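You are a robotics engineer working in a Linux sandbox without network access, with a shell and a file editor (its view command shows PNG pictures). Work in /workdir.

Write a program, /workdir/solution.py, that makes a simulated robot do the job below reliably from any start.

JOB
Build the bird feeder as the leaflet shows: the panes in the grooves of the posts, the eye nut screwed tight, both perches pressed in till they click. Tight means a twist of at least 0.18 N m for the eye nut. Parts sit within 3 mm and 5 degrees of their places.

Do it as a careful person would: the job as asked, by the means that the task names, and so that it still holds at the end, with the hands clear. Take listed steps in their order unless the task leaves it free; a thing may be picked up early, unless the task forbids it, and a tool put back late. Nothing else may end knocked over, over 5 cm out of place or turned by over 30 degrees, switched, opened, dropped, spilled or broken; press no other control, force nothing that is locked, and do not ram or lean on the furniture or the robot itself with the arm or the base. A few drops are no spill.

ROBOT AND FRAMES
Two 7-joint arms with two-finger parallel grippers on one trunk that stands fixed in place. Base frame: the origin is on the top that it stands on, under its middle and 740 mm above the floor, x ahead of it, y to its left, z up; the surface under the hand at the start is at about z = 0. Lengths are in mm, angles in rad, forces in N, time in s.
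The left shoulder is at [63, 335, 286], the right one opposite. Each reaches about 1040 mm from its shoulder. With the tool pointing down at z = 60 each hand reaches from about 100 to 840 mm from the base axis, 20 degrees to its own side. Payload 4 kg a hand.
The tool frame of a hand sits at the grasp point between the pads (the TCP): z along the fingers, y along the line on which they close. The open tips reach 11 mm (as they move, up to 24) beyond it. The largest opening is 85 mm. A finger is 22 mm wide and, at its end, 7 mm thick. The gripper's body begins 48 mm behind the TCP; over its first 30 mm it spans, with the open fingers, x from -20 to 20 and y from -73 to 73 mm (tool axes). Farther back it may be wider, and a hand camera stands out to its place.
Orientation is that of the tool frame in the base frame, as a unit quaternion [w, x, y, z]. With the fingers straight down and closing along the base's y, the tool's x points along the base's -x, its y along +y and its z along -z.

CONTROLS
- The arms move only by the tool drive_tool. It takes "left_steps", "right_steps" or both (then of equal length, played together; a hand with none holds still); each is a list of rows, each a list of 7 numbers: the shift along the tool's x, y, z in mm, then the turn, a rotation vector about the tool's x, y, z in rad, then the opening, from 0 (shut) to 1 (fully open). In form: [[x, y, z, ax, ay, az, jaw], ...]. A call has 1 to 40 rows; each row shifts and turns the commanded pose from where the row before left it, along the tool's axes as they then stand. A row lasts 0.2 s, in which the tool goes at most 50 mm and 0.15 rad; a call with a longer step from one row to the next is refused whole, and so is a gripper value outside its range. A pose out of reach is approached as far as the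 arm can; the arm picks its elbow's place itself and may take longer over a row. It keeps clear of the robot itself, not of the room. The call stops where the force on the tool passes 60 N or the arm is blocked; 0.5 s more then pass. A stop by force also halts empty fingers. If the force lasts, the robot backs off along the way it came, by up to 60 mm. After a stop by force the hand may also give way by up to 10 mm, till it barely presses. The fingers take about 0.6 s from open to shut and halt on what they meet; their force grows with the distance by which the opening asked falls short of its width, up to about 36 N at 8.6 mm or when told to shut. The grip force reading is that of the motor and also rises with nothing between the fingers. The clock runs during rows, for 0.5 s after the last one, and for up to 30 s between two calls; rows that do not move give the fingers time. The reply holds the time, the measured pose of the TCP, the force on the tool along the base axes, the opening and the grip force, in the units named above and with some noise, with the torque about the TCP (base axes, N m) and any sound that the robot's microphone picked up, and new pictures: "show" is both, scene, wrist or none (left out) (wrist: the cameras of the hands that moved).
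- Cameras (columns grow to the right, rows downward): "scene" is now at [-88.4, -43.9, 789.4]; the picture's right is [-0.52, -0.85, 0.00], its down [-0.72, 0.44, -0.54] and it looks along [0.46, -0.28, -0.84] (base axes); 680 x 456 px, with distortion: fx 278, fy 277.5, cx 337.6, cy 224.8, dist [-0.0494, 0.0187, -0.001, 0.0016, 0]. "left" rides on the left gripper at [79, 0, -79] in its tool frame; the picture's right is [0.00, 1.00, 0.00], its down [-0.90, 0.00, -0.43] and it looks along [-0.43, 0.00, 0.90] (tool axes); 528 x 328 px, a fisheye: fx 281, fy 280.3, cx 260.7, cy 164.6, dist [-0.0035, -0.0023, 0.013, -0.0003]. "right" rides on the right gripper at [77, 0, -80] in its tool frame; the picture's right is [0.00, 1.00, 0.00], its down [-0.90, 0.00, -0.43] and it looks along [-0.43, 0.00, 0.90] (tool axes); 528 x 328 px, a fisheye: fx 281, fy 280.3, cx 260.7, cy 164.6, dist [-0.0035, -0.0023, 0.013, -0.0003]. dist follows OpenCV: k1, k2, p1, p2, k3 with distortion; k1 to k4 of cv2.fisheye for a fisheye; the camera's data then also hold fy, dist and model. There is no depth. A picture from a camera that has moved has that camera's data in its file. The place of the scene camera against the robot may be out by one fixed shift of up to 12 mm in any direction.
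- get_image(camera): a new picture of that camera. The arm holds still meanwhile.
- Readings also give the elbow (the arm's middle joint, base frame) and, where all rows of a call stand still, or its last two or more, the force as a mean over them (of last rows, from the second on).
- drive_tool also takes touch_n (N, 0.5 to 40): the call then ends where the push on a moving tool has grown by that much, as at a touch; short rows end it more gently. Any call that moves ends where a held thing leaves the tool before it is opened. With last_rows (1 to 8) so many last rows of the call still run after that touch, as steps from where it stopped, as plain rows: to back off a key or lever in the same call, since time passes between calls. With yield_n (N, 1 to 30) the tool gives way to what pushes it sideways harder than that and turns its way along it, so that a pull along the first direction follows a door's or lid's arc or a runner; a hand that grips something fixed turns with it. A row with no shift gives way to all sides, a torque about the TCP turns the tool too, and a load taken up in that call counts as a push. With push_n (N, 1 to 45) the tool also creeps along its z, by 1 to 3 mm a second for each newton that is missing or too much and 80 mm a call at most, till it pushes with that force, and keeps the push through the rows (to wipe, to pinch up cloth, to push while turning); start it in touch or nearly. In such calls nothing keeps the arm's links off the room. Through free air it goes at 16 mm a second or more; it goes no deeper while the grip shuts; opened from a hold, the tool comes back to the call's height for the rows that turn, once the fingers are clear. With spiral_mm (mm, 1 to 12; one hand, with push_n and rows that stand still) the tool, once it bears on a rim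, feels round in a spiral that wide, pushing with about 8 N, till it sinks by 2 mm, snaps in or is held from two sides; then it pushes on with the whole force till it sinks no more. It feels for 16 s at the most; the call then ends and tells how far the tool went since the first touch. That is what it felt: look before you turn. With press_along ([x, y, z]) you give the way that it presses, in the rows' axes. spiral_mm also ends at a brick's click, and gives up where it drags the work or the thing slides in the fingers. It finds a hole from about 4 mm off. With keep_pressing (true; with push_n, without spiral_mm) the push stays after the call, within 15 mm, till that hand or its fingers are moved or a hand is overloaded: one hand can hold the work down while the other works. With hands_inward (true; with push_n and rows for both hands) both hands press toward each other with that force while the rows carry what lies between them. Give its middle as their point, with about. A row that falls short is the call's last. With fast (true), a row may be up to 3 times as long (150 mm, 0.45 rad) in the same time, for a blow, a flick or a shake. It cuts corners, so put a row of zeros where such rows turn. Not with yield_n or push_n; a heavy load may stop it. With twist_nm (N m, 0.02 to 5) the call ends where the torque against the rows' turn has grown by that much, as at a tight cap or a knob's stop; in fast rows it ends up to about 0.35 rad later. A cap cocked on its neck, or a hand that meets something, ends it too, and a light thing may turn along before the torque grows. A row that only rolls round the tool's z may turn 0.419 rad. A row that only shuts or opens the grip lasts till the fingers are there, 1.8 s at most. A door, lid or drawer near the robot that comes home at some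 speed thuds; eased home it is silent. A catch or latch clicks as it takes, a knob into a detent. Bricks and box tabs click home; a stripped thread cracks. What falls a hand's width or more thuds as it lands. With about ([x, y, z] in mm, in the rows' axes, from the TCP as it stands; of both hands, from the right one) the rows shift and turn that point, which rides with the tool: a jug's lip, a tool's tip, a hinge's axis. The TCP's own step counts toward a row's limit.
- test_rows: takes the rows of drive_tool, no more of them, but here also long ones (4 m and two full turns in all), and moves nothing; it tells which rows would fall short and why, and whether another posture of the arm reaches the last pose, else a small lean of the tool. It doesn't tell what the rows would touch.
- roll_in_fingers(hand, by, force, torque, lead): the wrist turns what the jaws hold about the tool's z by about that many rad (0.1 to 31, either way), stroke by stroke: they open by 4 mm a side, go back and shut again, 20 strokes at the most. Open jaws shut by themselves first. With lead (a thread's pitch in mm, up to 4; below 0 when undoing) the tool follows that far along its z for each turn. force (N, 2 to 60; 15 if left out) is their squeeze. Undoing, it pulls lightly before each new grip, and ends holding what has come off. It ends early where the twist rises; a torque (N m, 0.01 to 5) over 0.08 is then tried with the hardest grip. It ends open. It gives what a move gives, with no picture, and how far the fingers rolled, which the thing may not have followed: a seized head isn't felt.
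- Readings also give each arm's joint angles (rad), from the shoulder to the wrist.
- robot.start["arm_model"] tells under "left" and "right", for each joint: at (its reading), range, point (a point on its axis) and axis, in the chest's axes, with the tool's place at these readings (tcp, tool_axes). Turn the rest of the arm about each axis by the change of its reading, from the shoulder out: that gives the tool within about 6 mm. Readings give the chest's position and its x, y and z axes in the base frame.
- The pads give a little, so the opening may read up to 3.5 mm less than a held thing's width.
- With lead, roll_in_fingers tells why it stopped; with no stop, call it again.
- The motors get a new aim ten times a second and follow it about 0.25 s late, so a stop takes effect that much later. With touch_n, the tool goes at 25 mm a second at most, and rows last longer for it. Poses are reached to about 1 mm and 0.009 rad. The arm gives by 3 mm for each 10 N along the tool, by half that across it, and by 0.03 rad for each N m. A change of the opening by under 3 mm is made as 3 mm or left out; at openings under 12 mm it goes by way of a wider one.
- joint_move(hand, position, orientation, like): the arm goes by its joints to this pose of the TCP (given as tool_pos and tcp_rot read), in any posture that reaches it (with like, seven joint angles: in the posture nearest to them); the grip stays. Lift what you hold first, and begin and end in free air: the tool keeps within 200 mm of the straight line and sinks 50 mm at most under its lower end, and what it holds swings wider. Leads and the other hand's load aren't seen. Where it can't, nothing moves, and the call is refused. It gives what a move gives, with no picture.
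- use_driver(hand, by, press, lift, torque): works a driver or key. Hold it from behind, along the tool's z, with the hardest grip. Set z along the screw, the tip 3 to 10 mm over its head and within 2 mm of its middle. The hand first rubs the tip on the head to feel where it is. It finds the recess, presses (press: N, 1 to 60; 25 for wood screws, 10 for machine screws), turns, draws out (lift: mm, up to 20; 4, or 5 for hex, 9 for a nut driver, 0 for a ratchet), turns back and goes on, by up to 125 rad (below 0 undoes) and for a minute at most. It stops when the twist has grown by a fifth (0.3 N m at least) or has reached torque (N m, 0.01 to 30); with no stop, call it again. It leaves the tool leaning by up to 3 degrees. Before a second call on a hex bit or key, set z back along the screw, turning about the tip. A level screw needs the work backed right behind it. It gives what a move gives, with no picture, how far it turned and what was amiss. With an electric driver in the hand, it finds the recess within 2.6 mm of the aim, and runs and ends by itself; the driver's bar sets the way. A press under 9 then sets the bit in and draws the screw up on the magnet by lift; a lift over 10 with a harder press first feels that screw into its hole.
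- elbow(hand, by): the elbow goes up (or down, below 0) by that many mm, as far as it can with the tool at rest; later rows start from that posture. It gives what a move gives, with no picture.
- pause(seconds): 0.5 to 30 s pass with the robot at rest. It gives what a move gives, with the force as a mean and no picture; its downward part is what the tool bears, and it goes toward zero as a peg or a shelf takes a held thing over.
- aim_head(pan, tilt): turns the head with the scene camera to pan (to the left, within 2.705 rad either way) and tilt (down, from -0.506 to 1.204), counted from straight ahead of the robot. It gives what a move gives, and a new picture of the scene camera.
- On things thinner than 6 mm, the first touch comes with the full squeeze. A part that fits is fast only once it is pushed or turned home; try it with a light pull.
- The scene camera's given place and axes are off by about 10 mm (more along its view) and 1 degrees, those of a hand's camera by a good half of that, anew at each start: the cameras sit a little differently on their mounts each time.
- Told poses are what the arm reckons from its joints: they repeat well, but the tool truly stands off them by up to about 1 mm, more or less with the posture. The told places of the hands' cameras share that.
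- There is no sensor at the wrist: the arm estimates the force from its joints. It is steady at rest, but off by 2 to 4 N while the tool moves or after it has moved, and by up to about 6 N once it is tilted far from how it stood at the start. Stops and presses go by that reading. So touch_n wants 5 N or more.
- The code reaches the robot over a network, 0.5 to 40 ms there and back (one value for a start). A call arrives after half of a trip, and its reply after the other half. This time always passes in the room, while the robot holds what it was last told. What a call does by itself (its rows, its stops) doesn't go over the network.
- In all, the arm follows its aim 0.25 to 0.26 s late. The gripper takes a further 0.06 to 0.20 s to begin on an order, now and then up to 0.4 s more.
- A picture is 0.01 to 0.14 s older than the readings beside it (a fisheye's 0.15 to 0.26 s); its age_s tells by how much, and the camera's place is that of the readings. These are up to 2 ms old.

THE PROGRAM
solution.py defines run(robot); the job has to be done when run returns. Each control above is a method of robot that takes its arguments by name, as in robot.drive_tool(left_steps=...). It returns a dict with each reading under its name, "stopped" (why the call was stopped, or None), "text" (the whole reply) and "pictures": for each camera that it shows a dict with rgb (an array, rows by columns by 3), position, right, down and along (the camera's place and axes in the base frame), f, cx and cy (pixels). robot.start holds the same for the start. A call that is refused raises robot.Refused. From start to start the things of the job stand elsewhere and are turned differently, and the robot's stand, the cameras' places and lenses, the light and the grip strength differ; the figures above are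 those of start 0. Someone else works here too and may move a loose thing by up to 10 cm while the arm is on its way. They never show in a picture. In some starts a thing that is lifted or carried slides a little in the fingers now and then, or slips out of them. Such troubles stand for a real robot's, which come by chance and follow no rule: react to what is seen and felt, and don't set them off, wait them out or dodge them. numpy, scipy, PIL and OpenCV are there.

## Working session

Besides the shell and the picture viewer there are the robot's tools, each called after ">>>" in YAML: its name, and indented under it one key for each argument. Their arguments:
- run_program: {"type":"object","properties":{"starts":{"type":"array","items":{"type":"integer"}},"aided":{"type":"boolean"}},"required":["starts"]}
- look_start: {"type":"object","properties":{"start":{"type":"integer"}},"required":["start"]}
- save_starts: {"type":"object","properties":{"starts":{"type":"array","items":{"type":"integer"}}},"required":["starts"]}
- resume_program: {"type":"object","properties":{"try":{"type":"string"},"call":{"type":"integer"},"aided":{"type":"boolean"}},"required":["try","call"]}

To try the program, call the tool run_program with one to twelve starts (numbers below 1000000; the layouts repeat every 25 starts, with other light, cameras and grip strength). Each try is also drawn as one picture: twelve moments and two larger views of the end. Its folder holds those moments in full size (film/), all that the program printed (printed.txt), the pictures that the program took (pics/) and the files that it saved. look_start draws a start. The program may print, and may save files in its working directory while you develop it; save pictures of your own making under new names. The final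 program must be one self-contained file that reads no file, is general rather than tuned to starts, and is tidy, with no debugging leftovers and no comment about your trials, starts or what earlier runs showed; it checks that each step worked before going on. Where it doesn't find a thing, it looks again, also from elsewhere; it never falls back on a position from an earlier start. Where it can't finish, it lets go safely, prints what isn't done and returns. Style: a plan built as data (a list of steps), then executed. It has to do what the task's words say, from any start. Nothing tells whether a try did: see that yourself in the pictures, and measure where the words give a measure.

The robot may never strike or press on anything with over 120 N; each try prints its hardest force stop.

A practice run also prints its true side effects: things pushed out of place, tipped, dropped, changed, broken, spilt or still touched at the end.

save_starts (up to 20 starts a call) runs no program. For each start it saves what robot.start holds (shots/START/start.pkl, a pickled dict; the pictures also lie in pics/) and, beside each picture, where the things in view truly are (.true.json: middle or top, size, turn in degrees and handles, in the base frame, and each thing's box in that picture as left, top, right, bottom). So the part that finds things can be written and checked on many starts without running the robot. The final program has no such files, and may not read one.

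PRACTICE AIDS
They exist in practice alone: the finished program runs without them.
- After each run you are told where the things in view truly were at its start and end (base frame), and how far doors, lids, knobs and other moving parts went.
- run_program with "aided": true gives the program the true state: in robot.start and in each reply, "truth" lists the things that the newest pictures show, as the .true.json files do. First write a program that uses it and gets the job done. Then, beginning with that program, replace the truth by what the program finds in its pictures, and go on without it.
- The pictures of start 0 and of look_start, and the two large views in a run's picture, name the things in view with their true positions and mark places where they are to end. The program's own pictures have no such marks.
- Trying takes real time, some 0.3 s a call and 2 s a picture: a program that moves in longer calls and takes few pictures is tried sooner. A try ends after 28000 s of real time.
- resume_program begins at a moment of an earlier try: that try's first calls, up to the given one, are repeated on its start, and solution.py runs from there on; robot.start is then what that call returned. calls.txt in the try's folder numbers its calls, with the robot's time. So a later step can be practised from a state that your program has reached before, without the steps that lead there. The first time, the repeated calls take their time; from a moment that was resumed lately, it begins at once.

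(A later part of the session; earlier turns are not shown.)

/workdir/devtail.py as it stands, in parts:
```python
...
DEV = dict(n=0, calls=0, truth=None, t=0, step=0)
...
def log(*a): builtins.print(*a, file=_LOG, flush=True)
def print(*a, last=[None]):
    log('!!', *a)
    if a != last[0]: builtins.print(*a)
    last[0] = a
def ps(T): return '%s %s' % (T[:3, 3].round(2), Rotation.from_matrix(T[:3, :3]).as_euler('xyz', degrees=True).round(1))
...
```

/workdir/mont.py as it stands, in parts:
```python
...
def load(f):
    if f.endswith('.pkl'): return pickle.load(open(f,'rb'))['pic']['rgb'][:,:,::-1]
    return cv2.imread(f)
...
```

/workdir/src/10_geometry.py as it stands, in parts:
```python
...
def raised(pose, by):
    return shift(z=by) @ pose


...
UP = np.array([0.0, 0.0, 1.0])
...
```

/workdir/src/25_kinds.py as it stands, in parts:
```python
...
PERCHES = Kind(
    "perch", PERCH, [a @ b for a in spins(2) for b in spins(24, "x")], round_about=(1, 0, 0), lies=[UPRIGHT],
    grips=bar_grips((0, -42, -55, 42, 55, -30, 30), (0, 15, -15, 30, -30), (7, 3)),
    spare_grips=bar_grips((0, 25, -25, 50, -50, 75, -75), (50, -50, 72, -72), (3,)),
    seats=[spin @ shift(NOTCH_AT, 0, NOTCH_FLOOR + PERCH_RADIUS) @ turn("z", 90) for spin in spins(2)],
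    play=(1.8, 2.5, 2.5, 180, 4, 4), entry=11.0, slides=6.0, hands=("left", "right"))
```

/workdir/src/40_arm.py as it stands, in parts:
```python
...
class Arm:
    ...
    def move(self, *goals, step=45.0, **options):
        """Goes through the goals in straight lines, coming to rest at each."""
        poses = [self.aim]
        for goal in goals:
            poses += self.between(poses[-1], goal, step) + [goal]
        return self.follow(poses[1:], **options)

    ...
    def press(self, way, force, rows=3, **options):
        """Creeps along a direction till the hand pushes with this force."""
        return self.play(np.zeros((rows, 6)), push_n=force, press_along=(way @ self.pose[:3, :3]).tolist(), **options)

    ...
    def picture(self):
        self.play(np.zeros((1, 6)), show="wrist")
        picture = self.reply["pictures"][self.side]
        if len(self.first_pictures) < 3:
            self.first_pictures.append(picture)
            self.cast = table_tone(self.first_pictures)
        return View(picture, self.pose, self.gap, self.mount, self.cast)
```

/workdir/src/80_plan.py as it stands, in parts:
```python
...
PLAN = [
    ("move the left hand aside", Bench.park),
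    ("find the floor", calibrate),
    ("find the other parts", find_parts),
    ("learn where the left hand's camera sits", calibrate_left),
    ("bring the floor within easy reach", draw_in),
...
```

```bash
cd /workdir && cat src/55_looking.py src/25_kinds.py
```

```text
# ---------------------------------------------------------------- keeping track of the parts

FLAT = (4, 4, 0.7, 0.1, 0.1, 3)
VIEWPOINTS = ((0, 22), (35, 42), (-35, 12), (-20, 50), (20, 28), (-40, 36))     # so far round, and off the plumb line


def views_round(bench, spot, distance):
    """Pictures of a place from three sides, as far as the hand gets there, and with empty fingers out of the way.

    After each search in vain they are taken from elsewhere.
    """
    arm, views = bench.arm, []
    bench.park()
    bearing, (slant, pitch) = heading(np.subtract(spot, arm.shoulder)), VIEWPOINTS[bench.vain % len(VIEWPOINTS)]
    for yaw in (60, 180, 300)[::1 if arm.posture(arm.pose)[6] < bearing + 180 else -1]:
        tools = [looking(np.array(spot), distance + farther, bearing + yaw + slant + aside, pitch + steeper)
                 for farther in (0, 50, 110) for steeper in (0, 12, -12) for aside in (0, 30, -30)]
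        for tool in itertools.islice(filter(bench.fits, tools), 5):
            if bench.route(arm, tool, 14.0):
                bench.travel(tool)
                if bench.load is None and bench.room(tool, FULL_GAP, bench.fixtures(), 20.0) == 20:
                    arm.opening = FULL_GAP
                views.append(arm.picture())
                break
    if not views:
        raise Trouble("the hand cannot get where it would see enough")
    return views


def look_over(bench, spot):
    """Pictures of a place from high up. Loose things that are not where they were count as lost."""
    bench.rise()
    if bench.load is None:
        bench.use(bench.right if spot[1] < 200 else bench.left)
    tall = bool(bench.built(POSTS)) and np.linalg.norm((bench.floor.middle - spot)[:2]) < 130
    views = views_round(bench, (*spot[:2], 70 * tall), 360 + bench.hang())
    for part in bench.parts:
        near = np.linalg.norm((part.middle - spot)[:2]) < 130
        if near and part.seat is None and part is not bench.load and not part.lost:
            part.lost = not confirm(bench, part, views)
    return views


def as_built(bench, part):
    """The kind to look for, and all the other things. The floor is one shape with what is built on it."""
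    with_it = bench.built() if part is bench.floor else []
    shape = Shape().add(part.kind.shape, np.eye(4))
    for each in with_it:
        shape.add(each.kind.shape, each.seat)
    return replace(part.kind, shape=shape) if with_it else part.kind, bench.things(part, *with_it)


def trusted(pose, before, views):
    """A fitted pose. One level view tells too little of how far off a thing is, so that stays as it was."""
    way = views[0].camera[:3, 2]
    return pose if len(views) > 1 or way[2] < -0.3 else shift(*way * (way @ (before - pose)[:3, 3])) @ pose


def confirm(bench, part, views, *trials, enough=SURE):
    """How surely the pictures show a part, whose pose is then mended; 0 if that is not enough.

    Each trial gives a slack, poses to start from and, if they are guessed, True.
    """
    kind, others = as_built(bench, part)
    best = (None, 0.0)
    for slack, poses, *guessed in trials or [((3, 1, 1), [part.pose]) if kind.grips else ((4, 0.7, 0.1), [levelled(part.pose)])]:
        if best[1] < QUITE_SURE:
            found = recognise(kind, poses, views, slack, others, any(guessed), margin=4.0 * (part.seat is not None))
            best = max(best, found, key=lambda each: each[1])
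    pose, sure = best
    note("seen", part, pose, sure, views)
    if sure < enough:
        return 0.0
    bench.put(part, trusted(nearest_turn(kind, pose, part.pose), part.pose, views))
    return sure


def nearest_turn(kind, pose, like):
    """Of all the poses that come to the same as one, that which is most like another."""
    pose = max((pose @ spin for spin in kind.turns), key=lambda each: np.trace(like[:3, :3].T @ each[:3, :3]))
    return pose @ twist(np.r_[0, 0, 0, untwist(inv(pose) @ like)[3:] * kind.round_about])


def holders(bench, kind, part):
    """The places in the rack that a part of this kind comes in, but for those that others take up."""
    places = {POSTS: [shift(x, y, RACK_TOP - TENON) for x, y in rack_holes()],
              PANES: [shift(x, y, BOARD_TOP) @ turn("z", 90) for x, y in pane_slots()]}.get(kind, [])
    taken = [nearest_turn(kind, other.pose, bench.rack.pose @ turn("z", 90))[:3, 3]
             for other in bench.loose(kind) if other is not part and not other.lost]
    return [place for place in places
            if all(np.linalg.norm((bench.rack.pose @ place)[:3, 3] - other) > 12 for other in taken)]


def free_seats(bench, kind):
    """Those farthest from the rack come first. The nearest is the easiest to get at, so it is saved for last."""
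    taken = [nearest_seat(part)[:3, 3] for part in bench.built(kind)]
    seats = [seat for seat in kind.seats if not any(np.allclose(seat[:3, 3], other) for other in taken)]
    seats.sort(key=lambda seat: -(bench.floor.pose @ seat)[1, 3])
    return [Target(bench.floor, seat, kind.entry, toll=0.3 * rank + 3 * (kind.slender and 0 < rank == len(seats) - 1))
            for rank, seat in enumerate(seats)]


def slot_of(bench, part):
    """Where in the rack's frame a pane stands, taken as upright, if it is in one of the slots."""
    for slot in holders(bench, PANES, part) * (part.kind is PANES):
        off = nearest_turn(PANES, inv(bench.rack.pose @ slot) @ part.pose, UPRIGHT)
        if np.all(np.abs(off[:3, 3]) < (25, 5, 5)) and off[2, 2] > 0.99:
            return slot @ shift(x=off[0, 3])
    return None


def at_feeder(bench, part):
    return np.all(np.abs(apply(inv(bench.floor.pose), part.middle)[:2]) < (150, 105))


def locate(bench, part, views, spot):
    """Whether the pictures of a place show a lost part: in a holder or a seat, standing elsewhere, or fallen.

    What is found faintly, in an unlikely place or at the feeder has to bear a closer look.
    """
    (kind, others), last, new = as_built(bench, part), part.pose, part.home is None
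    standing = (nearest_turn(kind, pose, last) for pose in guesses(kind, views, others, spot, 220, tumbled=False))
    if not kind.grips:
        return confirm(bench, part, views, ((4, 0.7, 0.1), [levelled(last)]), ((3, 0.3, 0.1), standing))
    likely = [bench.rack.pose @ place @ turn("x", lean) for place in holders(bench, kind, part)
              for lean in ((-3, 3) if kind is PANES else (0,))]
    likely += [] if new else [last] + [target.pose for target in free_seats(bench, kind)]
    likely = [pose for pose in likely if np.linalg.norm(pose[:2, 3] - spot[:2]) < 220]
    likely = [((1.5, 1, 1), likely)] + [((3, 2, 0.5), standing, True)] * new

    def fallen(pictures, middle, radius):
        return (3, 3, 3), guesses(kind, pictures, others, middle, radius, tumbled=True), True

    for trials in (likely, [fallen(views, spot, 200)]):
        sure = confirm(bench, part, views, *trials, enough=FAINT)
        if sure >= QUITE_SURE and trials is likely and not at_feeder(bench, part):
            return True
        if sure:
            close = views_round(bench, part.middle, 190 + bench.hang())
            if confirm(bench, part, close, ((2, 2, 2), [part.pose]), fallen(close, part.middle, 60)):
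                return True
    part.pose, part.lost = last, True
    return False


def find_parts(bench, *kinds):
    """Looks for the lost parts of some kinds, or of all: first where they are likeliest, then all along the table.

    Other lost parts are only sought in the pictures that this takes.
    """
    looks, tried = [], []

    def needed(part):
        return not kinds or part.kind in (FLOORS, *kinds)

    def look_at(spot):
        spot = np.clip(spot, (430, -700, 0), (620, 300, 0))
        if all(np.linalg.norm(spot - seen) > 50 for _, seen in looks):
            looks.append((look_over(bench, spot), spot))
        return min(looks, key=lambda look: np.linalg.norm(look[1] - spot))

    while lost := [part for part in bench.parts if part.lost and part not in tried]:
        part = max(lost, key=needed)
        tried.append(part)
        spots = [part.middle] + sorted((LEFT, MIDDLE, RIGHT), key=lambda spot: abs(spot[1] - part.middle[1]))
        searched = []
        for views, spot in map(look_at, spots) if needed(part) else list(looks):
            if views not in searched and locate(bench, part, views, spot):
                if part.home is None:
                    part.home = part.pose
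                break
            searched.append(views)
    for part in bench.parts:
        if part.lost and needed(part):
            bench.vain += 1
            raise Trouble(f"the {part.kind.name} is not to be seen")
    bench.vain = 0


def calibrate(bench):
    """Finds the floor, and from views of it all round, where the right hand's camera truly sits."""
    arm, floor, slack = bench.arm, bench.floor, (10, 10, 0.1, 0.05, 0.05, 4)
    bench.rise()
    views, poses = views_round(bench, (*floor.pose[:2, 3], 0), 360), []
    for view in views:
        rough = guesses(FLOORS, [view], bench.things(floor), floor.pose[:3, 3], 250, tumbled=False)
        pose, sure = recognise(FLOORS, rough, [view], (5, 8, 0.5), bench.things(floor))
        poses += [nearest_turn(FLOORS, pose, np.eye(4))] if sure >= SURE else []
    if poses:
        floor.pose = levelled(np.mean(poses, axis=0))
    if len(poses) < max(len(views), 2) or apart(FLOORS, poses[0], poses[-1]) > 45:
        bench.vain += 1
        raise Trouble("the floor is not clearly seen")
    bench.put(floor, fit_mount(FLOOR, floor.pose, views, slack, bench.things(floor), poses)[0])

    def beside_rod(yaw):
        return shift(*floor.pose[:3, 3]) @ turn("z", yaw) @ upright((45, 0, 125), 0)

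    yaws = (50, 140, 230, 320)[::1 if arm.posture(arm.pose)[6] < 180 else -1]
    bench.travel(raised(beside_rod(yaws[0]), 120))
    for last, yaw in zip((None, yaws[0]) + yaws[:-1], yaws[:1] + yaws):
        if last is not None:
            arm.follow([beside_rod(each) for each in np.linspace(last, yaw, 13)] if last != yaw
                       else arm.between(arm.aim, beside_rod(yaw)))
        views.append(arm.picture())
        if fit(FLOOR, floor.pose, views[-1:], (2, 2, 2, 0.5, 0.5, 1), bench.things(floor))[1] < 0.7:
            raise Trouble("the floor has moved")
    pose, share = fit_mount(FLOOR, floor.pose, views, slack, bench.things(floor), [floor.pose] * len(views))
    note("mount", arm.mount[:3], np.degrees(arm.mount[3:]), share)
    if share < 0.8:
        raise Trouble("the views of the floor do not agree")
    bench.put(floor, pose)


def calibrate_left(bench):
    """Finds where the left hand's camera truly sits, from views of the plain board and the parts on it."""
    find_parts(bench)
    arm, board, shape = bench.use(bench.left), bench.board, Shape()
    parts = [part for part in bench.parts if part.kind in (BOARDS, CONES, ROOFS, NUTS, PERCHES)]
    for part in parts:
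        shape.add(part.kind.shape, inv(board.pose) @ part.pose)
    views, others = views_round(bench, board.middle, 230), bench.things(*parts)
    seen = [fit(shape, board.pose, [view], (9, 9, 9, 0.8, 0.8, 0.8), others)[0] for view in views]
    share = fit_mount(shape, board.pose, views, (1, 1, 0.5, 0.1, 0.1, 0.3), others, seen)[1]
    note("mount", len(views), arm.mount[:3], np.degrees(arm.mount[3:]), share)
    if share < 0.6:
        arm.mount[:] = 0
        for part in parts:
            part.lost = True
        raise Trouble("the views of the board do not agree")


def sight(bench, base):
    """New pictures of the floor or a board, whose pose is mended unless the load hides it. The left camera joins in
    if it is watching: it learns its own place from the feeder."""
    views = [bench.arm.picture()]
    kind, others = as_built(bench, base)
    shape, pose = kind.shape, base.pose
    if len(views[0].outline(shape, pose, others)[0]) >= 12:
        pose, share = fit(shape, levelled(pose), views, FLAT, others)
        note("seen", base, pose, share, views)
        if share < SURE:
            base.lost = True
            raise Trouble(f"the {kind.name} is not where it was")
        pose = trusted(pose, base.pose, views)
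        bench.put(base, pose)
    if bench.watching and base is bench.floor:
        view, others = bench.left.picture(), others + [(hand(bench.arm.gap), bench.arm.pose)]
        for slack in ((2, 2, 2, 0.3, 0.3, 0.3), (6, 6, 6, 0.6, 0.6, 0.6)):
            seen, share = fit(shape, pose, [view], slack, others, pivot=shift(*apply(pose, (0, 0, 70))))
            note("side", view.n, share, untwist(inv(pose) @ seen)[:3])
            if share >= 0.7:
                view.mount = untwist(inv(view.told) @ pose @ inv(seen) @ view.camera)
                return views + [view]
    return views


def gauge_posts(bench, views):
    """Mends how the posts lean in their sockets: nearly as they did, or hardly at all."""
    for post in bench.built(POSTS):
        others = bench.things(post) + [(hand(bench.arm.gap), bench.arm.pose)]
        starts = [blend(bench.floor.pose @ nearest_seat(post), post.pose, share) for share in (0.8, 0.0)]
        found = [fit(POST, start, views, (0.1, 0.1, 0.2, 1.2, 1.2, 0.7), others, start @ shift(z=TENON)) for start in starts]
        pose, share = max(found, key=lambda each: support(POST, each[0], views, others))
        bench.put(post, pose if share >= FAINT else starts[0])
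    note("leans", [lean_of(post) for post in bench.built(POSTS)])


def nearest_seat(part):
    """The seat that a built part is meant to have."""
    return min(part.kind.seats, key=lambda seat: np.linalg.norm(seat[:3, 3] - part.seat[:3, 3]))


def lean_of(post):
    """How far the top of a post stands off its place, along the floor's x and y."""
    return (apply(post.seat, (0, 0, POST_LENGTH)) - apply(nearest_seat(post), (0, 0, POST_LENGTH)))[:2]


def sight_from_above(bench, spot):
    """Looks down on a place at the feeder: from over the rod or, if that is out of reach, with the arm stretched out."""
    arm = bench.arm
    yaw, outward = arm.posture(arm.pose)[6], heading(spot - arm.shoulder) + 180
    tools = [shift(*spot[:2]) @ turn("z", yaw + more) @ upright((23, 0, height), 0)
             for height in (CLEAR_HEIGHT, CLEAR_HEIGHT + 40) for more in (0, 30, -30, 70, -70)]
    tools += [looking(spot, far, outward + more, pitch) for pitch in (0, -15, -30) for far in (230, 290) for more in (0, -35, 35)]
    bench.travel(next(filter(bench.fits, tools), tools[0]))
    return sight(bench, bench.floor)


# ---------------------------------------------------------------- how each part is held and where it belongs

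def spins(count, axis="z"):
    return [turn(axis, 360 * k / count) for k in range(count)]


def upended(height):
    return shift(z=height) @ turn("y", 180)


@dataclass(eq=False)
class Grip:
    pose: np.ndarray        # of the tool, on the part
    width: float            # between the pads
    opening: float          # of the fingers on their way in and out
    feel: bool = False      # the fingertips go down till they touch what the part lies on
    rough: bool = False     # the part may turn as the fingers shut


def hold(place, yaw=0.0, lean=0.0, reach=0.0):
    """The tool's pose on a part. It leans towards its camera, and the place lies so far beyond the TCP."""
    return shift(*place) @ turn("z", yaw) @ turn("y", -lean) @ DOWN @ shift(z=-reach)


def reach_for(width, depth, slant):
    """The reach at which slanting fingers end so far under a place."""
    slant = np.radians(slant)
    return fingertip(width) - (depth - 11 * abs(np.sin(slant))) / np.cos(slant)


def by_corner(width, depth, slant):
    """The shift of the tool that puts the lower corners of slanting pads on a place, ending so far under it."""
    sine, cosine = abs(np.sin(np.radians(slant))), np.cos(np.radians(slant))
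    aside = max(11 - depth / (sine + cosine), 0) * np.clip(slant / 19, -1, 1)
    return shift(aside, 0, (depth - (11 - abs(aside)) * sine) / cosine - fingertip(width))


def lying_grips(heights, yaws, leans, width, opening, depth, feel=False, dip=0.0):
    """Grips for a part that lies on its side with its head dipping by so much, with the camera either way."""
    return [Grip(hold((0, 0, z), yaw, side * lean) @ by_corner(width, depth, side * (90 - lean + dip)), width, opening, feel)
            for lean, side, z, yaw in itertools.product(leans, SIDES, heights, yaws)]


def rim_grips(*ways):
    """Grips on the faces of a pane, each given as the lean and the x and z at which the fingertips end."""
    return [Grip(hold((side * x, 0, z), 0, side * lean, fingertip(PANE_THICK)), PANE_THICK, 16)
            for lean, x, z in ways for side in SIDES]


def bar_grips(leans, places, depths):
    """Grips across a perch."""
    return [Grip(hold((x, 0, 0), lean=lean) @ by_corner(2 * PERCH_RADIUS, depth, -lean), 2 * PERCH_RADIUS, 20)
            for lean, x, depth in itertools.product(leans, places, depths)]


@dataclass(eq=False)
class Kind:
    name: str
    shape: Shape
    turns: list             # turns that leave it as it was
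    round_about: tuple = (0, 0, 0)  # the axis about which no turn of it shows
    twins: list = ()        # turns that leave it nearly as it was
    lies: list = ()         # ways in which it can come to rest, the best first
    topples: float = 50.0   # from how far off the best of them it falls into it
    grips: list = ()        # the best first; a thing with none is not lifted
    spare_grips: list = ()  # these only serve to stand it up again
    seats: list = ()        # poses in the floor's frame
    seat_turns: list = ()   # if given, it is set in only in these of its turns
    play: tuple = (2.5, 2.5, 2.5, 4, 4, 4)  # how far off a seat it may be, along and about its own axes
    entry: float = 0.0      # how far above its seat it begins to engage
    gropes: tuple = (0, 0)  # if a spiral would drag the work, it is tried so far aside instead
    slides: float = 0.0     # from how far above its seat it slides home by itself
    slender: bool = False   # the hand's own camera does not show well enough how it is held
    hands: tuple = ("right", "left")


QUARTERS, UPRIGHT, PRONE = (180, 270, 0, 90), np.eye(4), turn("x", 90)
ROOF_AT, ROOF_TOP, NUT_AT = 127.0, 195.0, 197.0

FLOORS = Kind("floor", FLOOR, spins(2))
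RACKS = Kind("board with the rack", RACK, spins(1), twins=spins(2)[1:])
BOARDS = Kind("plain board", BOARD, spins(2))
CONES = Kind(
    "seed cone", CONE, spins(24), round_about=(0, 0, 1), lies=[UPRIGHT, turn("x", 118), turn("x", 118)],
    grips=[Grip(hold((0, 0, 39.5), lean=45, reach=12), 2 * NECK_RADIUS, 34)],
    spare_grips=[Grip(hold((0, 0, 39.5), lean=lean, reach=12), 2 * NECK_RADIUS, 34) for lean in (0, -35)]
    + lying_grips([33], [0], (100, 85, 115, 70), 2 * NECK_RADIUS, 28, 7, dip=29)
    + lying_grips([CONE_RIM / 2], [0], (105, 90, 120, 75, 140, 160), 2 * CONE_RADIUS, 72, 12, dip=29),
    seats=[shift(z=DECK)], play=(2.5, 2.5, 2.5, 4, 4, 180), entry=ROD_TOP - DECK, slides=120)
POSTS = Kind(
    "post", POST, spins(1), twins=spins(4)[1:] + [upended(POST_LENGTH) @ spin for spin in spins(4)],
    lies=[PRONE, PRONE, UPRIGHT],
    grips=[Grip(hold((0, 0, 123), yaw), 2 * POST_HALF, 34) for yaw in QUARTERS]
    + lying_grips((121, 104, 84), QUARTERS, (45, 60, 75, 90), 2 * POST_HALF, 28, 6.5),
    spare_grips=lying_grips((64, 44, 24), QUARTERS, (90, 65, 115, 45, 135), 2 * POST_HALF, 28, 6.5)
    + lying_grips((121, 96, 74), QUARTERS, (115, 135), 2 * POST_HALF, 28, 6.5)
    + lying_grips((24,), QUARTERS, (160,), 2 * POST_HALF, 28, 12)
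    + lying_grips((70, 95, 45, 121, 24), [yaw for yaw in range(0, 360, 22) if 10 < yaw % 90 < 80], (90, 60, 120),
                  2 * POST_HALF, 30, 2),
    seats=[spin @ shift(-SOCKET_AT, -SOCKET_AT, DECK - TENON) for spin in spins(4)], entry=TENON,
    slender=True, hands=("right",))
PANES = Kind(
    "pane", PANE, spins(2) + [upended(PANE_HEIGHT) @ spin for spin in spins(2)], lies=[PRONE, PRONE, UPRIGHT],
    grips=[Grip(hold((x, 0, 110)), PANE_THICK, 22) for x in (-22, 22)]
    + rim_grips((0, 0, 86), (30, -20, 84), (30, 10, 86), (55, -22, 84))
    + lying_grips((80, 62), [90], (60, 75, 90), 2 * PANE_HALF, 85, 0.5, feel=True),
    spare_grips=lying_grips((50, 70, 85), [90], (90, 70, 110), 2 * PANE_HALF, 85, 0.5, feel=True)
    + rim_grips(*itertools.product((90, 55, 125), [-26], (50, 82))),
    seats=[spin @ shift(0, -SOCKET_AT, DECK + SILL) for spin in spins(4)], seat_turns=spins(2),
    entry=POST_LENGTH - TENON - SILL, gropes=(0, 0.6), slides=65, slender=True, hands=("right",))
ROOFS = Kind(
    "roof", ROOF, spins(4), lies=[UPRIGHT, UPRIGHT, turn("x", 140)],
    grips=[Grip(hold((0, 0, 72)), 2 * KNOB_HALF, 52)],
    spare_grips=[Grip(hold((0, 0, 57), lean=lean, reach=reach_for(2 * KNOB_HALF, 9, lean)), 2 * KNOB_HALF, 52) for lean in (25, -25)]
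    + [Grip(shift(x, ROOF_HALF - 14, 12) @ turn("x", 80) @ turn("z", yaw) @ shift(z=-fingertip(13)), 13, 30)
       for x in (0, 35, -35) for yaw in (0, 180)],
    seats=[shift(z=ROOF_AT)], seat_turns=spins(2), entry=ROD_TOP - ROOF_AT)
NUTS = Kind(
    "eye nut", NUT, spins(2), lies=[UPRIGHT, turn("x", 105), turn("y", 82)], topples=12.0,
    grips=[Grip(hold((0, 0, 40)), 2 * EYE_WIRE, 38)],
    spare_grips=lying_grips([EYE_AT + 4], [0], (45, 60, 82), 2 * EYE_WIRE, 20, 9, dip=-8)
    + lying_grips([EYE_AT], [90], (65, 55, 75), EYE_ACROSS, 37, 2.5, feel=True, dip=14),
    seats=[shift(z=NUT_AT) @ turn("z", 120)], seat_turns=spins(1), play=(2.5, 2.5, 7, 6, 6, 180),
    entry=ROD_TOP - NUT_AT, gropes=(1.5, 0.4))
PERCHES = Kind(
    "perch", PERCH, [a @ b for a in spins(2) for b in spins(24, "x")], round_about=(1, 0, 0), lies=[UPRIGHT],
    grips=bar_grips((0, -42, -55, 42, 55, -30, 30), (0, 15, -15, 30, -30), (7, 3)),
    spare_grips=bar_grips((0, 25, -25, 50, -50, 75, -75), (50, -50, 72, -72), (3,)),
    seats=[spin @ shift(NOTCH_AT, 0, NOTCH_FLOOR + PERCH_RADIUS) @ turn("z", 90) for spin in spins(2)],
    play=(1.8, 2.5, 2.5, 180, 4, 4), entry=11.0, slides=6.0, hands=("left", "right"))
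```

```bash
cd /workdir && cat build.py x7.py x6.py ed.py lg.sh lg2.sh st.sh; ls runs | tail -20; cat runs/036*/printed.txt | cut -c1-260 | head -80
```

```text
import sys,glob,pickle,re
# usage: build.py [last|- [statefile|- [extra.py]]]   |  build.py final
s=''.join(open(f).read() for f in sorted(glob.glob('/workdir/src/[1-8]*.py')))
a=sys.argv[1:]
if a[:1]!=['final']:
    s+=open('/workdir/devtail.py').read().replace('DEVSTATE',open('/workdir/devstate.py').read())
    s+='LAST = %s\n'%(a[0] if a and a[0]!='-' else None)
    st=None
    if len(a)>1 and a[1]!='-':
        st=pickle.load(open(a[1],'rb'))['state']; print('resume at call',st['calls']); st=pickle.dumps(st)
    s+='STATE = %r\n'%st
    for f in a[2:]: s+=open(f).read()
else:
    s=re.sub(r'(?m)^ *note\(.*\)\n','',s)
    assert 'note(' not in s
compile(s,'solution.py','exec')
open('/workdir/solution.py','w').write(s)

_lower = lower; _once = []
def lower(bench, aside):
    ok = _lower(bench, aside)
    if ok and bench.load.kind is PERCHES and not _once:
        _once.append(1); lift_from_feeder(bench); log('FREE LIFT OK'); _lower(bench, aside)
        bench.arm.press(-UP, 12); bench.arm.press(-UP, 18); log('SNAPPED', bench.snapped); bench.sounds.clear(); lift_from_feeder(bench); log('NOT NOTICED'); _lower(bench, aside)
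    return ok
del PLAN[4]
DEV['verbose']=True
import glob
def _f(p): return p if '/' in p else glob.glob('/workdir/src/'+p.replace('.py','')+'*.py')[0]
def sub(p,a,b):
    p=_f(p); s=open(p).read(); assert s.count(a)==1,(p,s.count(a),a); open(p,'w').write(s.replace(a,b))
def cut(p,a,b,new):
    p=_f(p); s=open(p).read(); i=s.index(a); j=s.index(b,i) if b else len(s); open(p,'w').write(s[:i]+new+s[j:])
# lg.sh dir: brief story
grep -h "^STEP\|^!!\|INJECT \| grip \|gripped\|lowered\|spiral\|push\|Traceback" runs/$1/log.txt | grep -v INJECTED | sed 's/ after call.*//; s/^!! [^:]*:/!!/; s/  */ /g; s/^\(STEP [0-9]*\).*/\n\1/; s/\(grip\) 3.0 \(.\)[a-z]* \([^ ]* [^ ]*\).*/\1 \2 \3/; s/\(gripped [^ ]*\).*/\1/; s/\(lowered [^ ]*\).*/\1/' | grep -v "grip 0.0" | sed "s,.*grip 3.0.*-inf,nogrip," | uniq -c | sed 's/^ *1 //; s/^ *//' | tr '\n' ';' | sed 's/;;/\n/g' | cut -c1-${2:-900}; echo
# lg2.sh run: only the steps with something special
for d in runs/$1_*; do echo "== $d"; sh lg.sh ${d#runs/} 3000 | grep -v "^;*STEP [0-9]*;*$" | grep -vE "^;?STEP [0-9]+;grip . [0-9.]+ [0-9]+;gripped [0-9.]+(;lowered [-0-9.]+)?;?$" | cut -c1-${2:-500}; done
# st.sh dir step [width]: log of a step, compact
sed -n "/^STEP $2 /,/^STEP $(($2+1)) /p" runs/$1/log.txt | grep -v "grip 0.0\|-inf" | sed 's/  */ /g; s/\[ /[/g; s/ \]/]/g; s/; the commanded pose is now the measured one//; s/stopped in //' | cut -c1-${3:-150}
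025_start4
025_start5
026_start34
026_start36
027_start1
028_start1
029_start1
030_start1
031_start1
032_start1
033_start104
033_start112
033_start114
033_start124
034_start104
035_start115
035_start116
035_start118
035_start119
036_start118
press perch 2 in: the perch did not click
press perch 2 in: the perch does not seem to sit as it should
press perch 2 in: the perch did not click
press perch 2 in: the floor is not where it was
press perch 2 in: the perch does not seem to sit as it should
press perch 2 in: the perch did not click
press perch 2 in: the perch does not seem to sit as it should
GAVE UP at 19 press perch 2 in
```

```bash
cd /workdir && cat devtail.py | head -120; sed 's/  */ /g' runs/036_start118/log.txt | cut -c1-230 | head -150
```

```text
# ---- DEV
import pickle, time as _time, builtins, traceback
DEV = dict(n=0, calls=0, truth=None, t=0, step=0)
np.set_printoptions(precision=2, suppress=True, linewidth=200)
_LOG = open('log.txt', 'w')
def log(*a): builtins.print(*a, file=_LOG, flush=True)
def print(*a, last=[None]):
    log('!!', *a)
    if a != last[0]: builtins.print(*a)
    last[0] = a
def ps(T): return '%s %s' % (T[:3, 3].round(2), Rotation.from_matrix(T[:3, :3]).as_euler('xyz', degrees=True).round(1))
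def note(what, *a):
    if what in ("seen", "held"):
        part, pose, share, views = a[:4]
        if pose is None: return log('   %s %s: none' % (what, part.kind.name))
        d = untwist(inv(part.pose) @ nearest_turn(part.kind, pose, part.pose))
        return log('   %s %s v%s %.2f moved %s %s -> %s' % (what, part.kind.name, [v.n for v in views], share, d[:3], np.degrees(d[3:]).round(1), ps(pose)), *np.round(a[4:], 1))
    log('  ', what, *[ps(x) if getattr(x, 'shape', 0) == (4, 4) else np.array(x).round(1).tolist() if isinstance(x, list) else round(x, 2) if isinstance(x, float) else x for x in a])
class Spy:
    def __init__(s, r): s._r = r; s.start = r.start; s.Refused = r.Refused
    def __getattr__(s, k):
        f = getattr(s._r, k)
        def g(**kw):
            o = f(**kw); DEV['calls'] += 1; DEV['t'] = o.get('t', DEV.get('t'))
            if o.get('truth'): DEV['truth'] = o['truth']
            x = [l for l in o['text'].split('\n') if any(w in l.lower() for w in ('sound', 'heard', 'click', 'thud', 'stop', 'short'))]
            sd = 'left' if 'left_steps' in kw else 'right'
            x = ['touch %s f %s m %s' % (o[sd + '_tool_pos'], o[sd + '_wrist_force'], o[sd + '_moment']) + l[:l.find(':')].replace('stopped in', '') + ' gave' * ('gave' in l) if 'changed by as much as was asked' in l else l for l in x]
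            if DEV.get('verbose'): log('      <%d>' % DEV['calls'], k, {a: b for a, b in kw.items() if 'steps' not in a}, len(kw.get(sd + '_steps', [])), o[sd + '_tool_pos'], o[sd + '_wrist_force'], o[sd + '_moment'], o[sd + '_joint angles'], o['stopped'])
            if x: log('      [%d t%.0f]' % (DEV['calls'], DEV['t']), ' | '.join(x))
            return o
        return g
_picture = Arm.picture
def _pic(self):
    v = _picture(self); v.n = DEV['n']; DEV['n'] += 1
    pickle.dump(dict(pic=self.reply['pictures'][self.side], tool=v.tool, gap=v.gap, mount=self.mount.copy(), cast=self.cast, truth=self.reply.get('truth'), call=DEV['calls'], side=self.side, state=state(DEV['bench'])), open('v%03d.pkl' % v.n, 'wb'))
    return v
Arm.picture = _pic
DEVSTATE
def run(robot):
    robot = Spy(robot); bench = DEV['bench'] = Bench(robot)
    first = 0
    if STATE is not None:
        s = pickle.loads(STATE); restore(bench, s); first = s['step']; DEV.update(calls=s['calls'], n=s['n'])
    try:
        for i, step in list(enumerate(PLAN))[first:LAST]:
            DEV['step'] = i
            log('STEP', i, step[0], 'after call', DEV['calls'], 't', DEV.get('t'), 'cpu %.0f' % _time.process_time())
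            pickle.dump(dict(state=state(bench)), open('s%02d.pkl' % i, 'wb'))
            if not carry_out(bench, *step):
                print('GAVE UP at', i, step[0]); bench.arm.picture(); break
        else:
            DEV['step'] = i + 1; pickle.dump(dict(state=state(bench)), open('s%02d.pkl' % (i + 1), 'wb')); print('END after call', DEV['calls'], 'cpu %.0f' % _time.process_time())
        if LAST is None:
            carry_out(bench, "set down what the hand holds", empty_hand); carry_out(bench, "take the hands away", withdraw)
    except Exception:
        log(traceback.format_exc()); builtins.print('CRASH', traceback.format_exc()[-600:])
STEP 18 lay perch 2 in its notches after call 482 t 0 cpu 1
 grip 3.0 left -1.33 26 [611.5 156.51 35.91] [-180. -55. -94.6] [ 709.97 -181.83 42.99] [-154.8 -52.2 -114.2] 6.0
 settle False [-1.93 -0.46 -1.12]
 settle True [-1.43 -0.36 -0.92]
 seen perch v[91] 0.98 moved [-1.57 0.39 0.19] [ 0. -0.2 0.1] -> [607.59 112.35 19.85] [-0. -0.2 85.6]
 gripped 10.1 [ 0.32 0.27 -0.03]
 seen floor v[92] 0.91 moved [-0.58 -1.72 -0.18] [-0.1 0.1 0.3] -> [ 602.99 -219.28 -0.18] [ 0. -0. -3.5]
 held perch v[92] 0.98 moved [-0.07 -0.01 0.45] [0. 0.3 0.1] -> [ 711.15 -224.34 55.15] [-15.3 0.2 86.3] 8.2 7.1 0.0
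 entered False 7.5 [-2.7 -1.8 0.4] [0 0] [ 0.91 -0.17 -3.63]
 lowered 7.5 [-2.7 -1.8 0.4]
 lifted 0.76 0.7
FREE LIFT OK
 entered False 6.9 [-2.8 -0.7 0.4] [0 0] [-0.03 0.2 -4.08]
 lowered 6.9 [-2.8 -0.7 0.4]
 [503 t966] heard: snap
SNAPPED True
 lifted 0.92 0.95
NOT NOTICED
 entered False 6.5 [-2.2 0.7 -6.1] [0 0] [ 0.41 0.64 -4.54]
 lowered 6.5 [-2.2 0.7 -6.1]
 seen floor v[97] 0.93 moved [0.4 2.97 0.54] [-0.2 -0.2 -0.2] -> [ 603.57 -216.34 0.36] [-0.2 -0.2 -3.7]
 seen perch v[97] 0.97 moved [-0. 0.94 -2.24] [-0. 0. 0.] -> [ 710.94 -223.25 25.31] [-15.2 0.2 86.3]
 inspected 0.97 [-0. 0.94 -2.24 -0. 0.02 0.02]
STEP 19 press perch 2 in after call 514 t 985.4 cpu 8
 press left 2.19 [ 715.26 -160.3 55.65] [-179.7 -55.2 -94. ]
 touch [ 1.14 -0.1 -1.05] [-4.4 -1. 0.9]
 pressed 15 [ 1.44 -0.1 -1.45] [-9.1 3. 11.6]
 pressed 25 [ 2.74 -1. -1.75] [-13.1 4.7 21.6]
 pressed 35 [ 4.84 -2. -2.25] [-13.4 5.5 31.5]
!! press perch 2 in: the perch did not click
 settle False [ 0.3 -1.8 2.7]
 settle True [ 0.5 -0.6 1.3]
 seen floor v[98] 0.60 moved [ 3.17 1.59 -0.16] [ 0.3 -0.1 4.6] -> [ 606.84 -214.95 0.21] [ 0.1 -0.2 0.8]
 seen perch v[98] 0.85 moved [ 1.9 -0.29 0.41] [-0. 0. -0.2] -> [ 714.54 -211.52 25.73] [-15.2 -0.2 90.6]
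 inspected 0.85 [ 1.9 0.65 -1.83 -0. 0.03 -0.2 ]
!! press perch 2 in: the perch does not seem to sit as it should
 seen floor v[99, 100, 101] 0.89 moved [-0.4 10.49 -0.1 ] [-0.3 0.1 -0.1] -> [ 606.29 -204.47 0.14] [-0.2 -0.2 0.8]
 seen perch v[99, 100, 101] 0.93 moved [ 8.1 -0.35 0.95] [0. 0.5 0.2] -> [ 714.55 -203.42 26.76] [-0.2 0.4 90.7]
 elbow 8.44 5.26 [ 579.2 -165.6 319.3] [179.9 -3.4 131.6] [ 578.63 -165.37 319.34] [180. -3.5 131.9]
 seen perch v[102, 103, 104] 0.98 moved [-0.25 -0.15 0.45] [ 0. -0.6 -0.3] -> [ 714.58 -203.67 27.24] [-15.2 -0.3 90.6]
 press left 3.15 [ 713.26 -139.85 55.39] [-179.7 -55.2 -89.5]
 settle False [ 1.24 -0.45 2.21]
 settle True [ 1.04 -0.55 1.11]
 touch [ 0.64 -0.45 -1.19] [-3.5 1.6 1.9]
 pressed 15 [ 1.34 -0.85 -1.29] [-5.2 3.1 12.2]
 pressed 25 [ 1.74 -0.75 -1.59] [-10.5 7. 22.9]
 pressed 35 [ 4.54 -2.65 -2.09] [-11.5 5.7 30.6]
!! press perch 2 in: the perch did not click
 settle False [-0.4 -0.3 3.2]
 settle False [-0.98 1.27 -0. ]
 seen floor v[105] 0.92 moved [ 0.73 10.04 0.27] [ 0.1 -0. 3.4] -> [ 606.88 -194.42 0.37] [-0.1 -0.2 4.2]
 seen perch v[105] 0.99 moved [ 1.04 1.09 -1.85] [0. 0. 0.2] -> [ 714.29 -186.19 25.42] [-15.2 -0.3 94.1]
 inspected 0.99 [ 0.32 0.79 -2.17 -0. -0.36 -0.16]
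 press left 3.93 [ 709.81 -123.6 55.7 ] [-179.7 -55.1 -86.1]
 settle False [-3.31 0.7 -8. ]
 touch [ 1.39 0.9 -1.3 ] [-4.6 -2.1 0.2]
 pressed 15 [ 2.19 0.2 -1.6 ] [-9.6 3.2 13.4]
 pressed 25 [ 4.29 -1.3 -1.9 ] [-8.4 3.1 21.9]
 pressed 35 [ 5.39 -1.7 -2.2 ] [-11. 5.1 32.6]
!! press perch 2 in: the perch did not click
 settle False [-0.4 -0.7 3.2]
 settle True [ 0.1 -0.9 1.2]
 seen floor v[106] 0.54 moved [-2.33 -2.69 0.22] [ 0.1 -0. 6. ] -> [ 604.75 -197.27 0.59] [-0. -0.2 10.2]
!! press perch 2 in: the floor is not where it was
 seen floor v[107, 108, 109] 0.51 moved [-3.49 5.4 -0.14] [ 0.1 -0. 5.9] -> [ 603.01 -189.28 0.21] [-0.1 -0.2 10.1]
 seen floor v[110, 111, 112] 0.85 moved [-4.57 15.34 0.06] [-0.1 0. 6. ] -> [ 601.2 -179.45 0.39] [-0.2 -0.2 10.2]
 seen floor v[113] 0.92 moved [0.29 0.09 0.05] [-0. 0. -0.1] -> [ 601.47 -179.31 0.44] [-0.2 -0.1 10.1]
 seen perch v[113] 1.00 moved [-0.12 -0.02 -0.41] [0. 0. 0.1] -> [ 707.61 -160.08 25.03] [-15.2 -0.1 100.1]
 inspected 1.0 [ 0.21 0.76 -2.58 -0. -0.36 -0.08]
!! press perch 2 in: the perch does not seem to sit as it should
 seen floor v[114, 115, 116] 0.89 moved [-0.4 -0.06 0.02] [-0. -0. 0.2] -> [ 601.08 -179.44 0.46] [-0.3 -0.2 10.3]
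 seen perch v[114, 115, 116] 0.95 moved [-0.36 -0.35 0.95] [-0. 0.2 0.2] -> [ 707.77 -160.43 26.03] [-15.2 0.1 100.3]
 elbow 16.53 4.66 [ 574.8 -117.3 319.2] [179.9 -3.2 136.9] [ 574.76 -117.83 319.18] [180. -3.4 136.9]
 seen perch v[117, 118, 119] 0.96 moved [-0.47 -0.63 1.4 ] [ 0. -0.3 -0.2] -> [ 708.09 -160.85 27.55] [-15.2 -0.2 100.2]
 press left 4.89 [ 698.61 -112.75 55.67] [179.7 55.3 100. ]
 settle False [1.39 0.95 1.83]
 settle True [1.29 1.05 0.83]
 [603 t1189] touch [699.0, -112.8, 54.5] f [-2.0, -0.1, -1.6] m [-0.48, 0.02, 0.22] row 12 (left hand)
 touch [ 0.39 -0.05 -1.17] [-2. -0.1 -1.6]
 pressed 15 [ 1.79 -0.75 -1.57] [-5.5 3.1 12.2]
 pressed 25 [ 1.99 -0.75 -1.87] [-11.3 7.8 23.2]
 pressed 35 [ 2.59 -1.65 -2.27] [-16.1 11.6 33.9]
 [607 t1194] stops so far: 1 | stopped in row 3 (left hand): the arm was blocked; the commanded pose is now the measured one
 pressed 45 [ 5.19 -2.45 -1.57] [-4.6 2.7 -0.9]
 [608 t1196] stops so far: 1
!! press perch 2 in: the perch did not click
 [609 t1202] stops so far: 1
 settle False [-1.8 -2.2 0.6]
 [610 t1203] stops so far: 1
 settle True [-0.6 -1.4 0.6]
 [611 t1204] stops so far: 1
 [612 t1207] stops so far: 1
 [613 t1208] stops so far: 1
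 seen floor v[120] 0.92 moved [ 2.07 -1.4 0.06] [ 0.1 0. -0.6] -> [ 603.37 -180.45 0.53] [-0.2 -0.1 9.7]
 seen perch v[120] 0.96 moved [ 0.75 0.76 -0.78] [ 0. -0. 0.2] -> [ 709.94 -162.37 26.61] [-15.2 -0.3 99.8]
 inspected 0.96 [-0.13 0.16 -1.17 -0. -0.52 -0. ]
 press left 4.9 [ 701.63 -114.86 55.75] [179.8 55.2 99.5]
 [614 t1209] stops so far: 1
 [615 t1212] stops so far: 1
 [616 t1218] stops so far: 1
 settle False [ 1.77 -0.34 2.55]
 [617 t1219] stops so far: 1
 settle True [ 1.67 -0.34 2.35]
 [618 t1220] stops so far: 1
 [619 t1223] stops so far: 1 | touch [702.1, -114.8, 54.5] f [-2.3, -0.1, -0.3] m [-0.15, 0.03, 0.3] row 11 (left hand)
 touch [ 0.47 0.06 -1.25] [-2.3 -0.1 -0.3]
 [620 t1224] stops so far: 1
 pressed 15 [ 1.97 -0.94 -1.55] [-6.1 2.3 11.3]
 [621 t1225] stops so far: 1
 pressed 25 [ 2.27 -0.94 -1.85] [-12.5 7.4 24. ]
 [622 t1226] stops so far: 1
 pressed 35 [ 2.47 -1.64 -2.15] [-15.4 10.3 32.9]
 [623 t1228] stops so far: 2 | stopped in row 3 (left hand): the arm was blocked; the commanded pose is now the measured one
 pressed 45 [ 5.07 -2.44 -1.75] [-4.9 0.7 0.8]
 [624 t1230] stops so far: 2
!! press perch 2 in: the perch did not click
 [625 t1236] stops so far: 2
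 [626 t1240] stops so far: 2
 [627 t1240] stops so far: 2
 seen floor v[121] 0.94 moved [ 2.76 -1.23 -0.33] [ 0. -0. -0.7] -> [ 606.29 -181.2 0.21] [-0.2 -0.2 8.9]
 seen perch v[121] 0.99 moved [ 0.01 0.56 -1.05] [0. 0. 0.] -> [ 712.8 -164.52 25.21] [-15.2 -0.3 99.1]
 inspected 0.99 [-0.11 0.72 -2.22 -0. -0.51 0.03]
 press left 4.9 [ 703.02 -102.07 55.47] [179.7 55.2 98.7]
 [628 t1241] stops so far: 2
 [629 t1245] stops so far: 2
 [630 t1251] stops so far: 2
 [631 t1254] stops so far: 2
 touch [ 0.68 -1.53 -1.37] [-2.1 1.1 2.9]
 [632 t1255] stops so far: 2
 pressed 15 [ 1.38 -1.93 -1.47] [-7.5 4.5 12.6]
 [633 t1256] stops so far: 2
 pressed 25 [ 1.58 -1.83 -1.77] [-12.2 8.2 23.8]
 [634 t1257] stops so far: 2
 pressed 35 [ 4.28 -4.03 -2.27] [-12.8 7.9 31.4]
 [635 t1259] stops so far: 2
!! press perch 2 in: the perch did not click
 [636 t1266] stops so far: 2
 settle False [3.8 0.4 5.6]
 [637 t1266] stops so far: 2
 [638 t1270] stops so far: 2
 settle False [-1. 0.73 -1.3 ]
 [639 t1271] stops so far: 2
 [640 t1272] stops so far: 2
 seen floor v[122] 0.90 moved [0.68 4.03 0.04] [0. 0. 1.5] -> [ 606.34 -177.11 0.24] [-0.1 -0.2 10.5]
 seen perch v[122] 0.99 moved [ 0.28 0.34 -0.68] [0. 0. 0.] -> [ 712.17 -157.35 24.49] [-15.2 -0.3 100.6]
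 inspected 0.99 [ 0.18 1.06 -2.89 -0. -0.49 0.06]
!! press perch 2 in: the perch does not seem to sit as it should
!! GAVE UP at 19 press perch 2 in
 [641 t1273] stops so far: 2
 [642 t1276] stops so far: 2
```

```bash
cd /workdir && sed -n 492,512p runs/036_start118/calls.txt | cut -c1-420; python3 - <<'E'
import pickle,numpy as np
np.set_printoptions(precision=2,suppress=True)
for n in range(92,98):
    v=pickle.load(open('runs/036_start118/v%03d.pkl'%n,'rb')); print(n,v['call'],v['side'],v['tool'][:3,3],v['gap'])
E
```

```text
492 952.2 s drive_tool
493 952.9 s drive_tool
494 954.5 s drive_tool
495 956.6 s drive_tool
496 957.5 s drive_tool
497 958.3 s drive_tool
498 959.8 s drive_tool
499 960.6 s drive_tool
500 961.5 s drive_tool
501 963.7 s drive_tool
502 964.8 s drive_tool
503 965.9 s drive_tool
504 966.8 s drive_tool
505 967.6 s drive_tool
506 969.1 s drive_tool
507 969.9 s drive_tool
508 971.0 s drive_tool
509 973.0 s drive_tool
510 973.9 s drive_tool
511 975.2 s drive_tool
512 981.4 s drive_tool
92 493 left [ 709.7 -181.5   70.7] 10.1
93 497 left [ 710.3 -182.2   50.1] 10.1
94 499 left [ 710.3 -182.3   64.6] 10.1
95 505 left [ 710.5 -183.2   41.8] 10.1
96 507 left [ 709.9 -182.    42. ] 10.1
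97 514 right [ 687.4 -225.6  240.4] 38.0
```

```bash
cd /workdir && cat > x7b.py <<'E'

_lower = lower; _once = []
def lower(bench, aside):
    ok = _lower(bench, aside)
    if ok and bench.load.kind is PERCHES and not _once:
        DEV['verbose'] = True
        _once.append(1); arm = bench.arm
        arm.press(-UP, 12); log('AIM', ps(arm.aim)); arm.press(-UP, 18); log('AIM', ps(arm.aim)); log('SNAPPED', bench.snapped); low = arm.pose
        for h in (0, 14, 14, 14):
            arm.move(raised(low, h), step=4.0); log('AIM', ps(arm.aim)); log(arm.reply['text'][:300])
            arm.picture(); log('AIM', ps(arm.aim))
        arm.move(low, step=2.0, touch_n=15)
        raise ValueError
    return ok
del PLAN[4]
E
python3 build.py - runs/035_start118/s18.pkl x7b.py
```

```text
resume at call 482
```

>>> resume_program:
  try: "035_start118"
  call: 482
  aided: true

```text
start 118: the program ran to its end; ended at 974 s after 27 calls; force stops 0; side effects: bf perch0 is still touched; picture: runs/037_start118/film.png
truly, at the start (base frame, mm): bird feeder floor middle [522.0, -249.0, 101.0], turned 87.0 degrees; seed cone middle [631.0, -25.0, 28.0], turned 85.0 degrees; grooved post middle [632.0, -606.0, 76.0], turned 88.0 degrees; feeder pane middle [435.0, -439.0, 58.0], turned 88.0 degrees; grooved post middle [635.0, -541.0, 76.0], turned 88.0 degrees; feeder pane middle [431.0, -563.0, 58.0], turned 88.0 degrees; grooved post middle [637.0, -476.0, 76.0], turned 178.0 degrees; feeder pane middle [535.0, -442.0, 58.0], turned 88.0 degrees; grooved post middle [639.0, -411.0, 76.0], turned -2.0 degrees; feeder pane middle [531.0, -566.0, 58.0], turned 88.0 degrees; feeder roof middle [477.0, 118.0, 42.0], turned 85.0 degrees; eye nut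 middle [495.0, -24.0, 27.0], turned 85.0 degrees; round perch middle [607.0, 113.0, 21.0], turned 85.0 degrees; round perch middle [657.0, 109.0, 21.0], turned 85.0 degrees; leaflet middle [250.0, -214.0, 133.0], turned 90.0 degrees; cream parts board middle [531.0, -504.0, 13.0], turned 88.0 degrees
truly, at the end (base frame, mm): bird feeder floor middle [604.0, -220.0, 101.0], turned 86.0 degrees; seed cone middle [604.0, -220.0, 38.0], turned 95.0 degrees; grooved post middle [646.0, -269.0, 67.0], turned 86.0 degrees; feeder pane middle [607.0, -175.0, 80.0], turned 176.0 degrees; grooved post middle [554.0, -263.0, 67.0], turned -4.0 degrees; feeder pane middle [600.0, -266.0, 80.0], turned 176.0 degrees; grooved post middle [653.0, -177.0, 67.0], turned 176.0 degrees; feeder pane middle [558.0, -217.0, 80.0], turned 86.0 degrees; grooved post middle [561.0, -171.0, 67.0], turned -94.0 degrees; feeder pane middle [649.0, -223.0, 80.0], turned -94.0 degrees; feeder roof middle [603.0, -219.0, 161.0], turned -4.0 degrees; eye nut middle [604.0, -220.0, 214.0], turned 28.0 degrees; round perch middle [711.0, -228.0, 27.0], turned 86.0 degrees; round perch middle [496.0, -212.0, 27.0], turned 86.0 degrees; cream parts board middle [533.0, 74.0, 11.0], turned 85.0 degrees; teal t-shirt middle [264.0, -746.0, 44.0], its own corners (two of the hem, then the upper outer ends) [[257.0, -748.0, 33.0], [251.0, -743.0, 7.0], [325.0, -756.0, 6.0], [181.0, -777.0, 6.0]], the middle of its top edge [262.0, -804.0, 7.0], 15% lying open
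CRASH Traceback (most recent call last):
  File "solution.py", line 2357, in run
    if not carry_out(bench, *step):
           ~~~~~~~~~^^^^^^^^^^^^^^
  File "solution.py", line 2271, in carry_out
    action(bench, *arguments)
    ~~~~~~^^^^^^^^^^^^^^^^^^^
  File "solution.py", line 2144, in install
    place(bench)
    ~~~~~^^^^^^^
  File "solution.py", line 2034, in place
    if sight_in(bench) and lower(bench, np.multiply(way, part.kind.gropes)):
                           ~~~~~^^^^^^^^^^^^^^^^^^^^^^^^^^^^^^^^^^^^^^^^^^^
  File "solution.py", line 2379, in lower
    raise ValueError
ValueError
```

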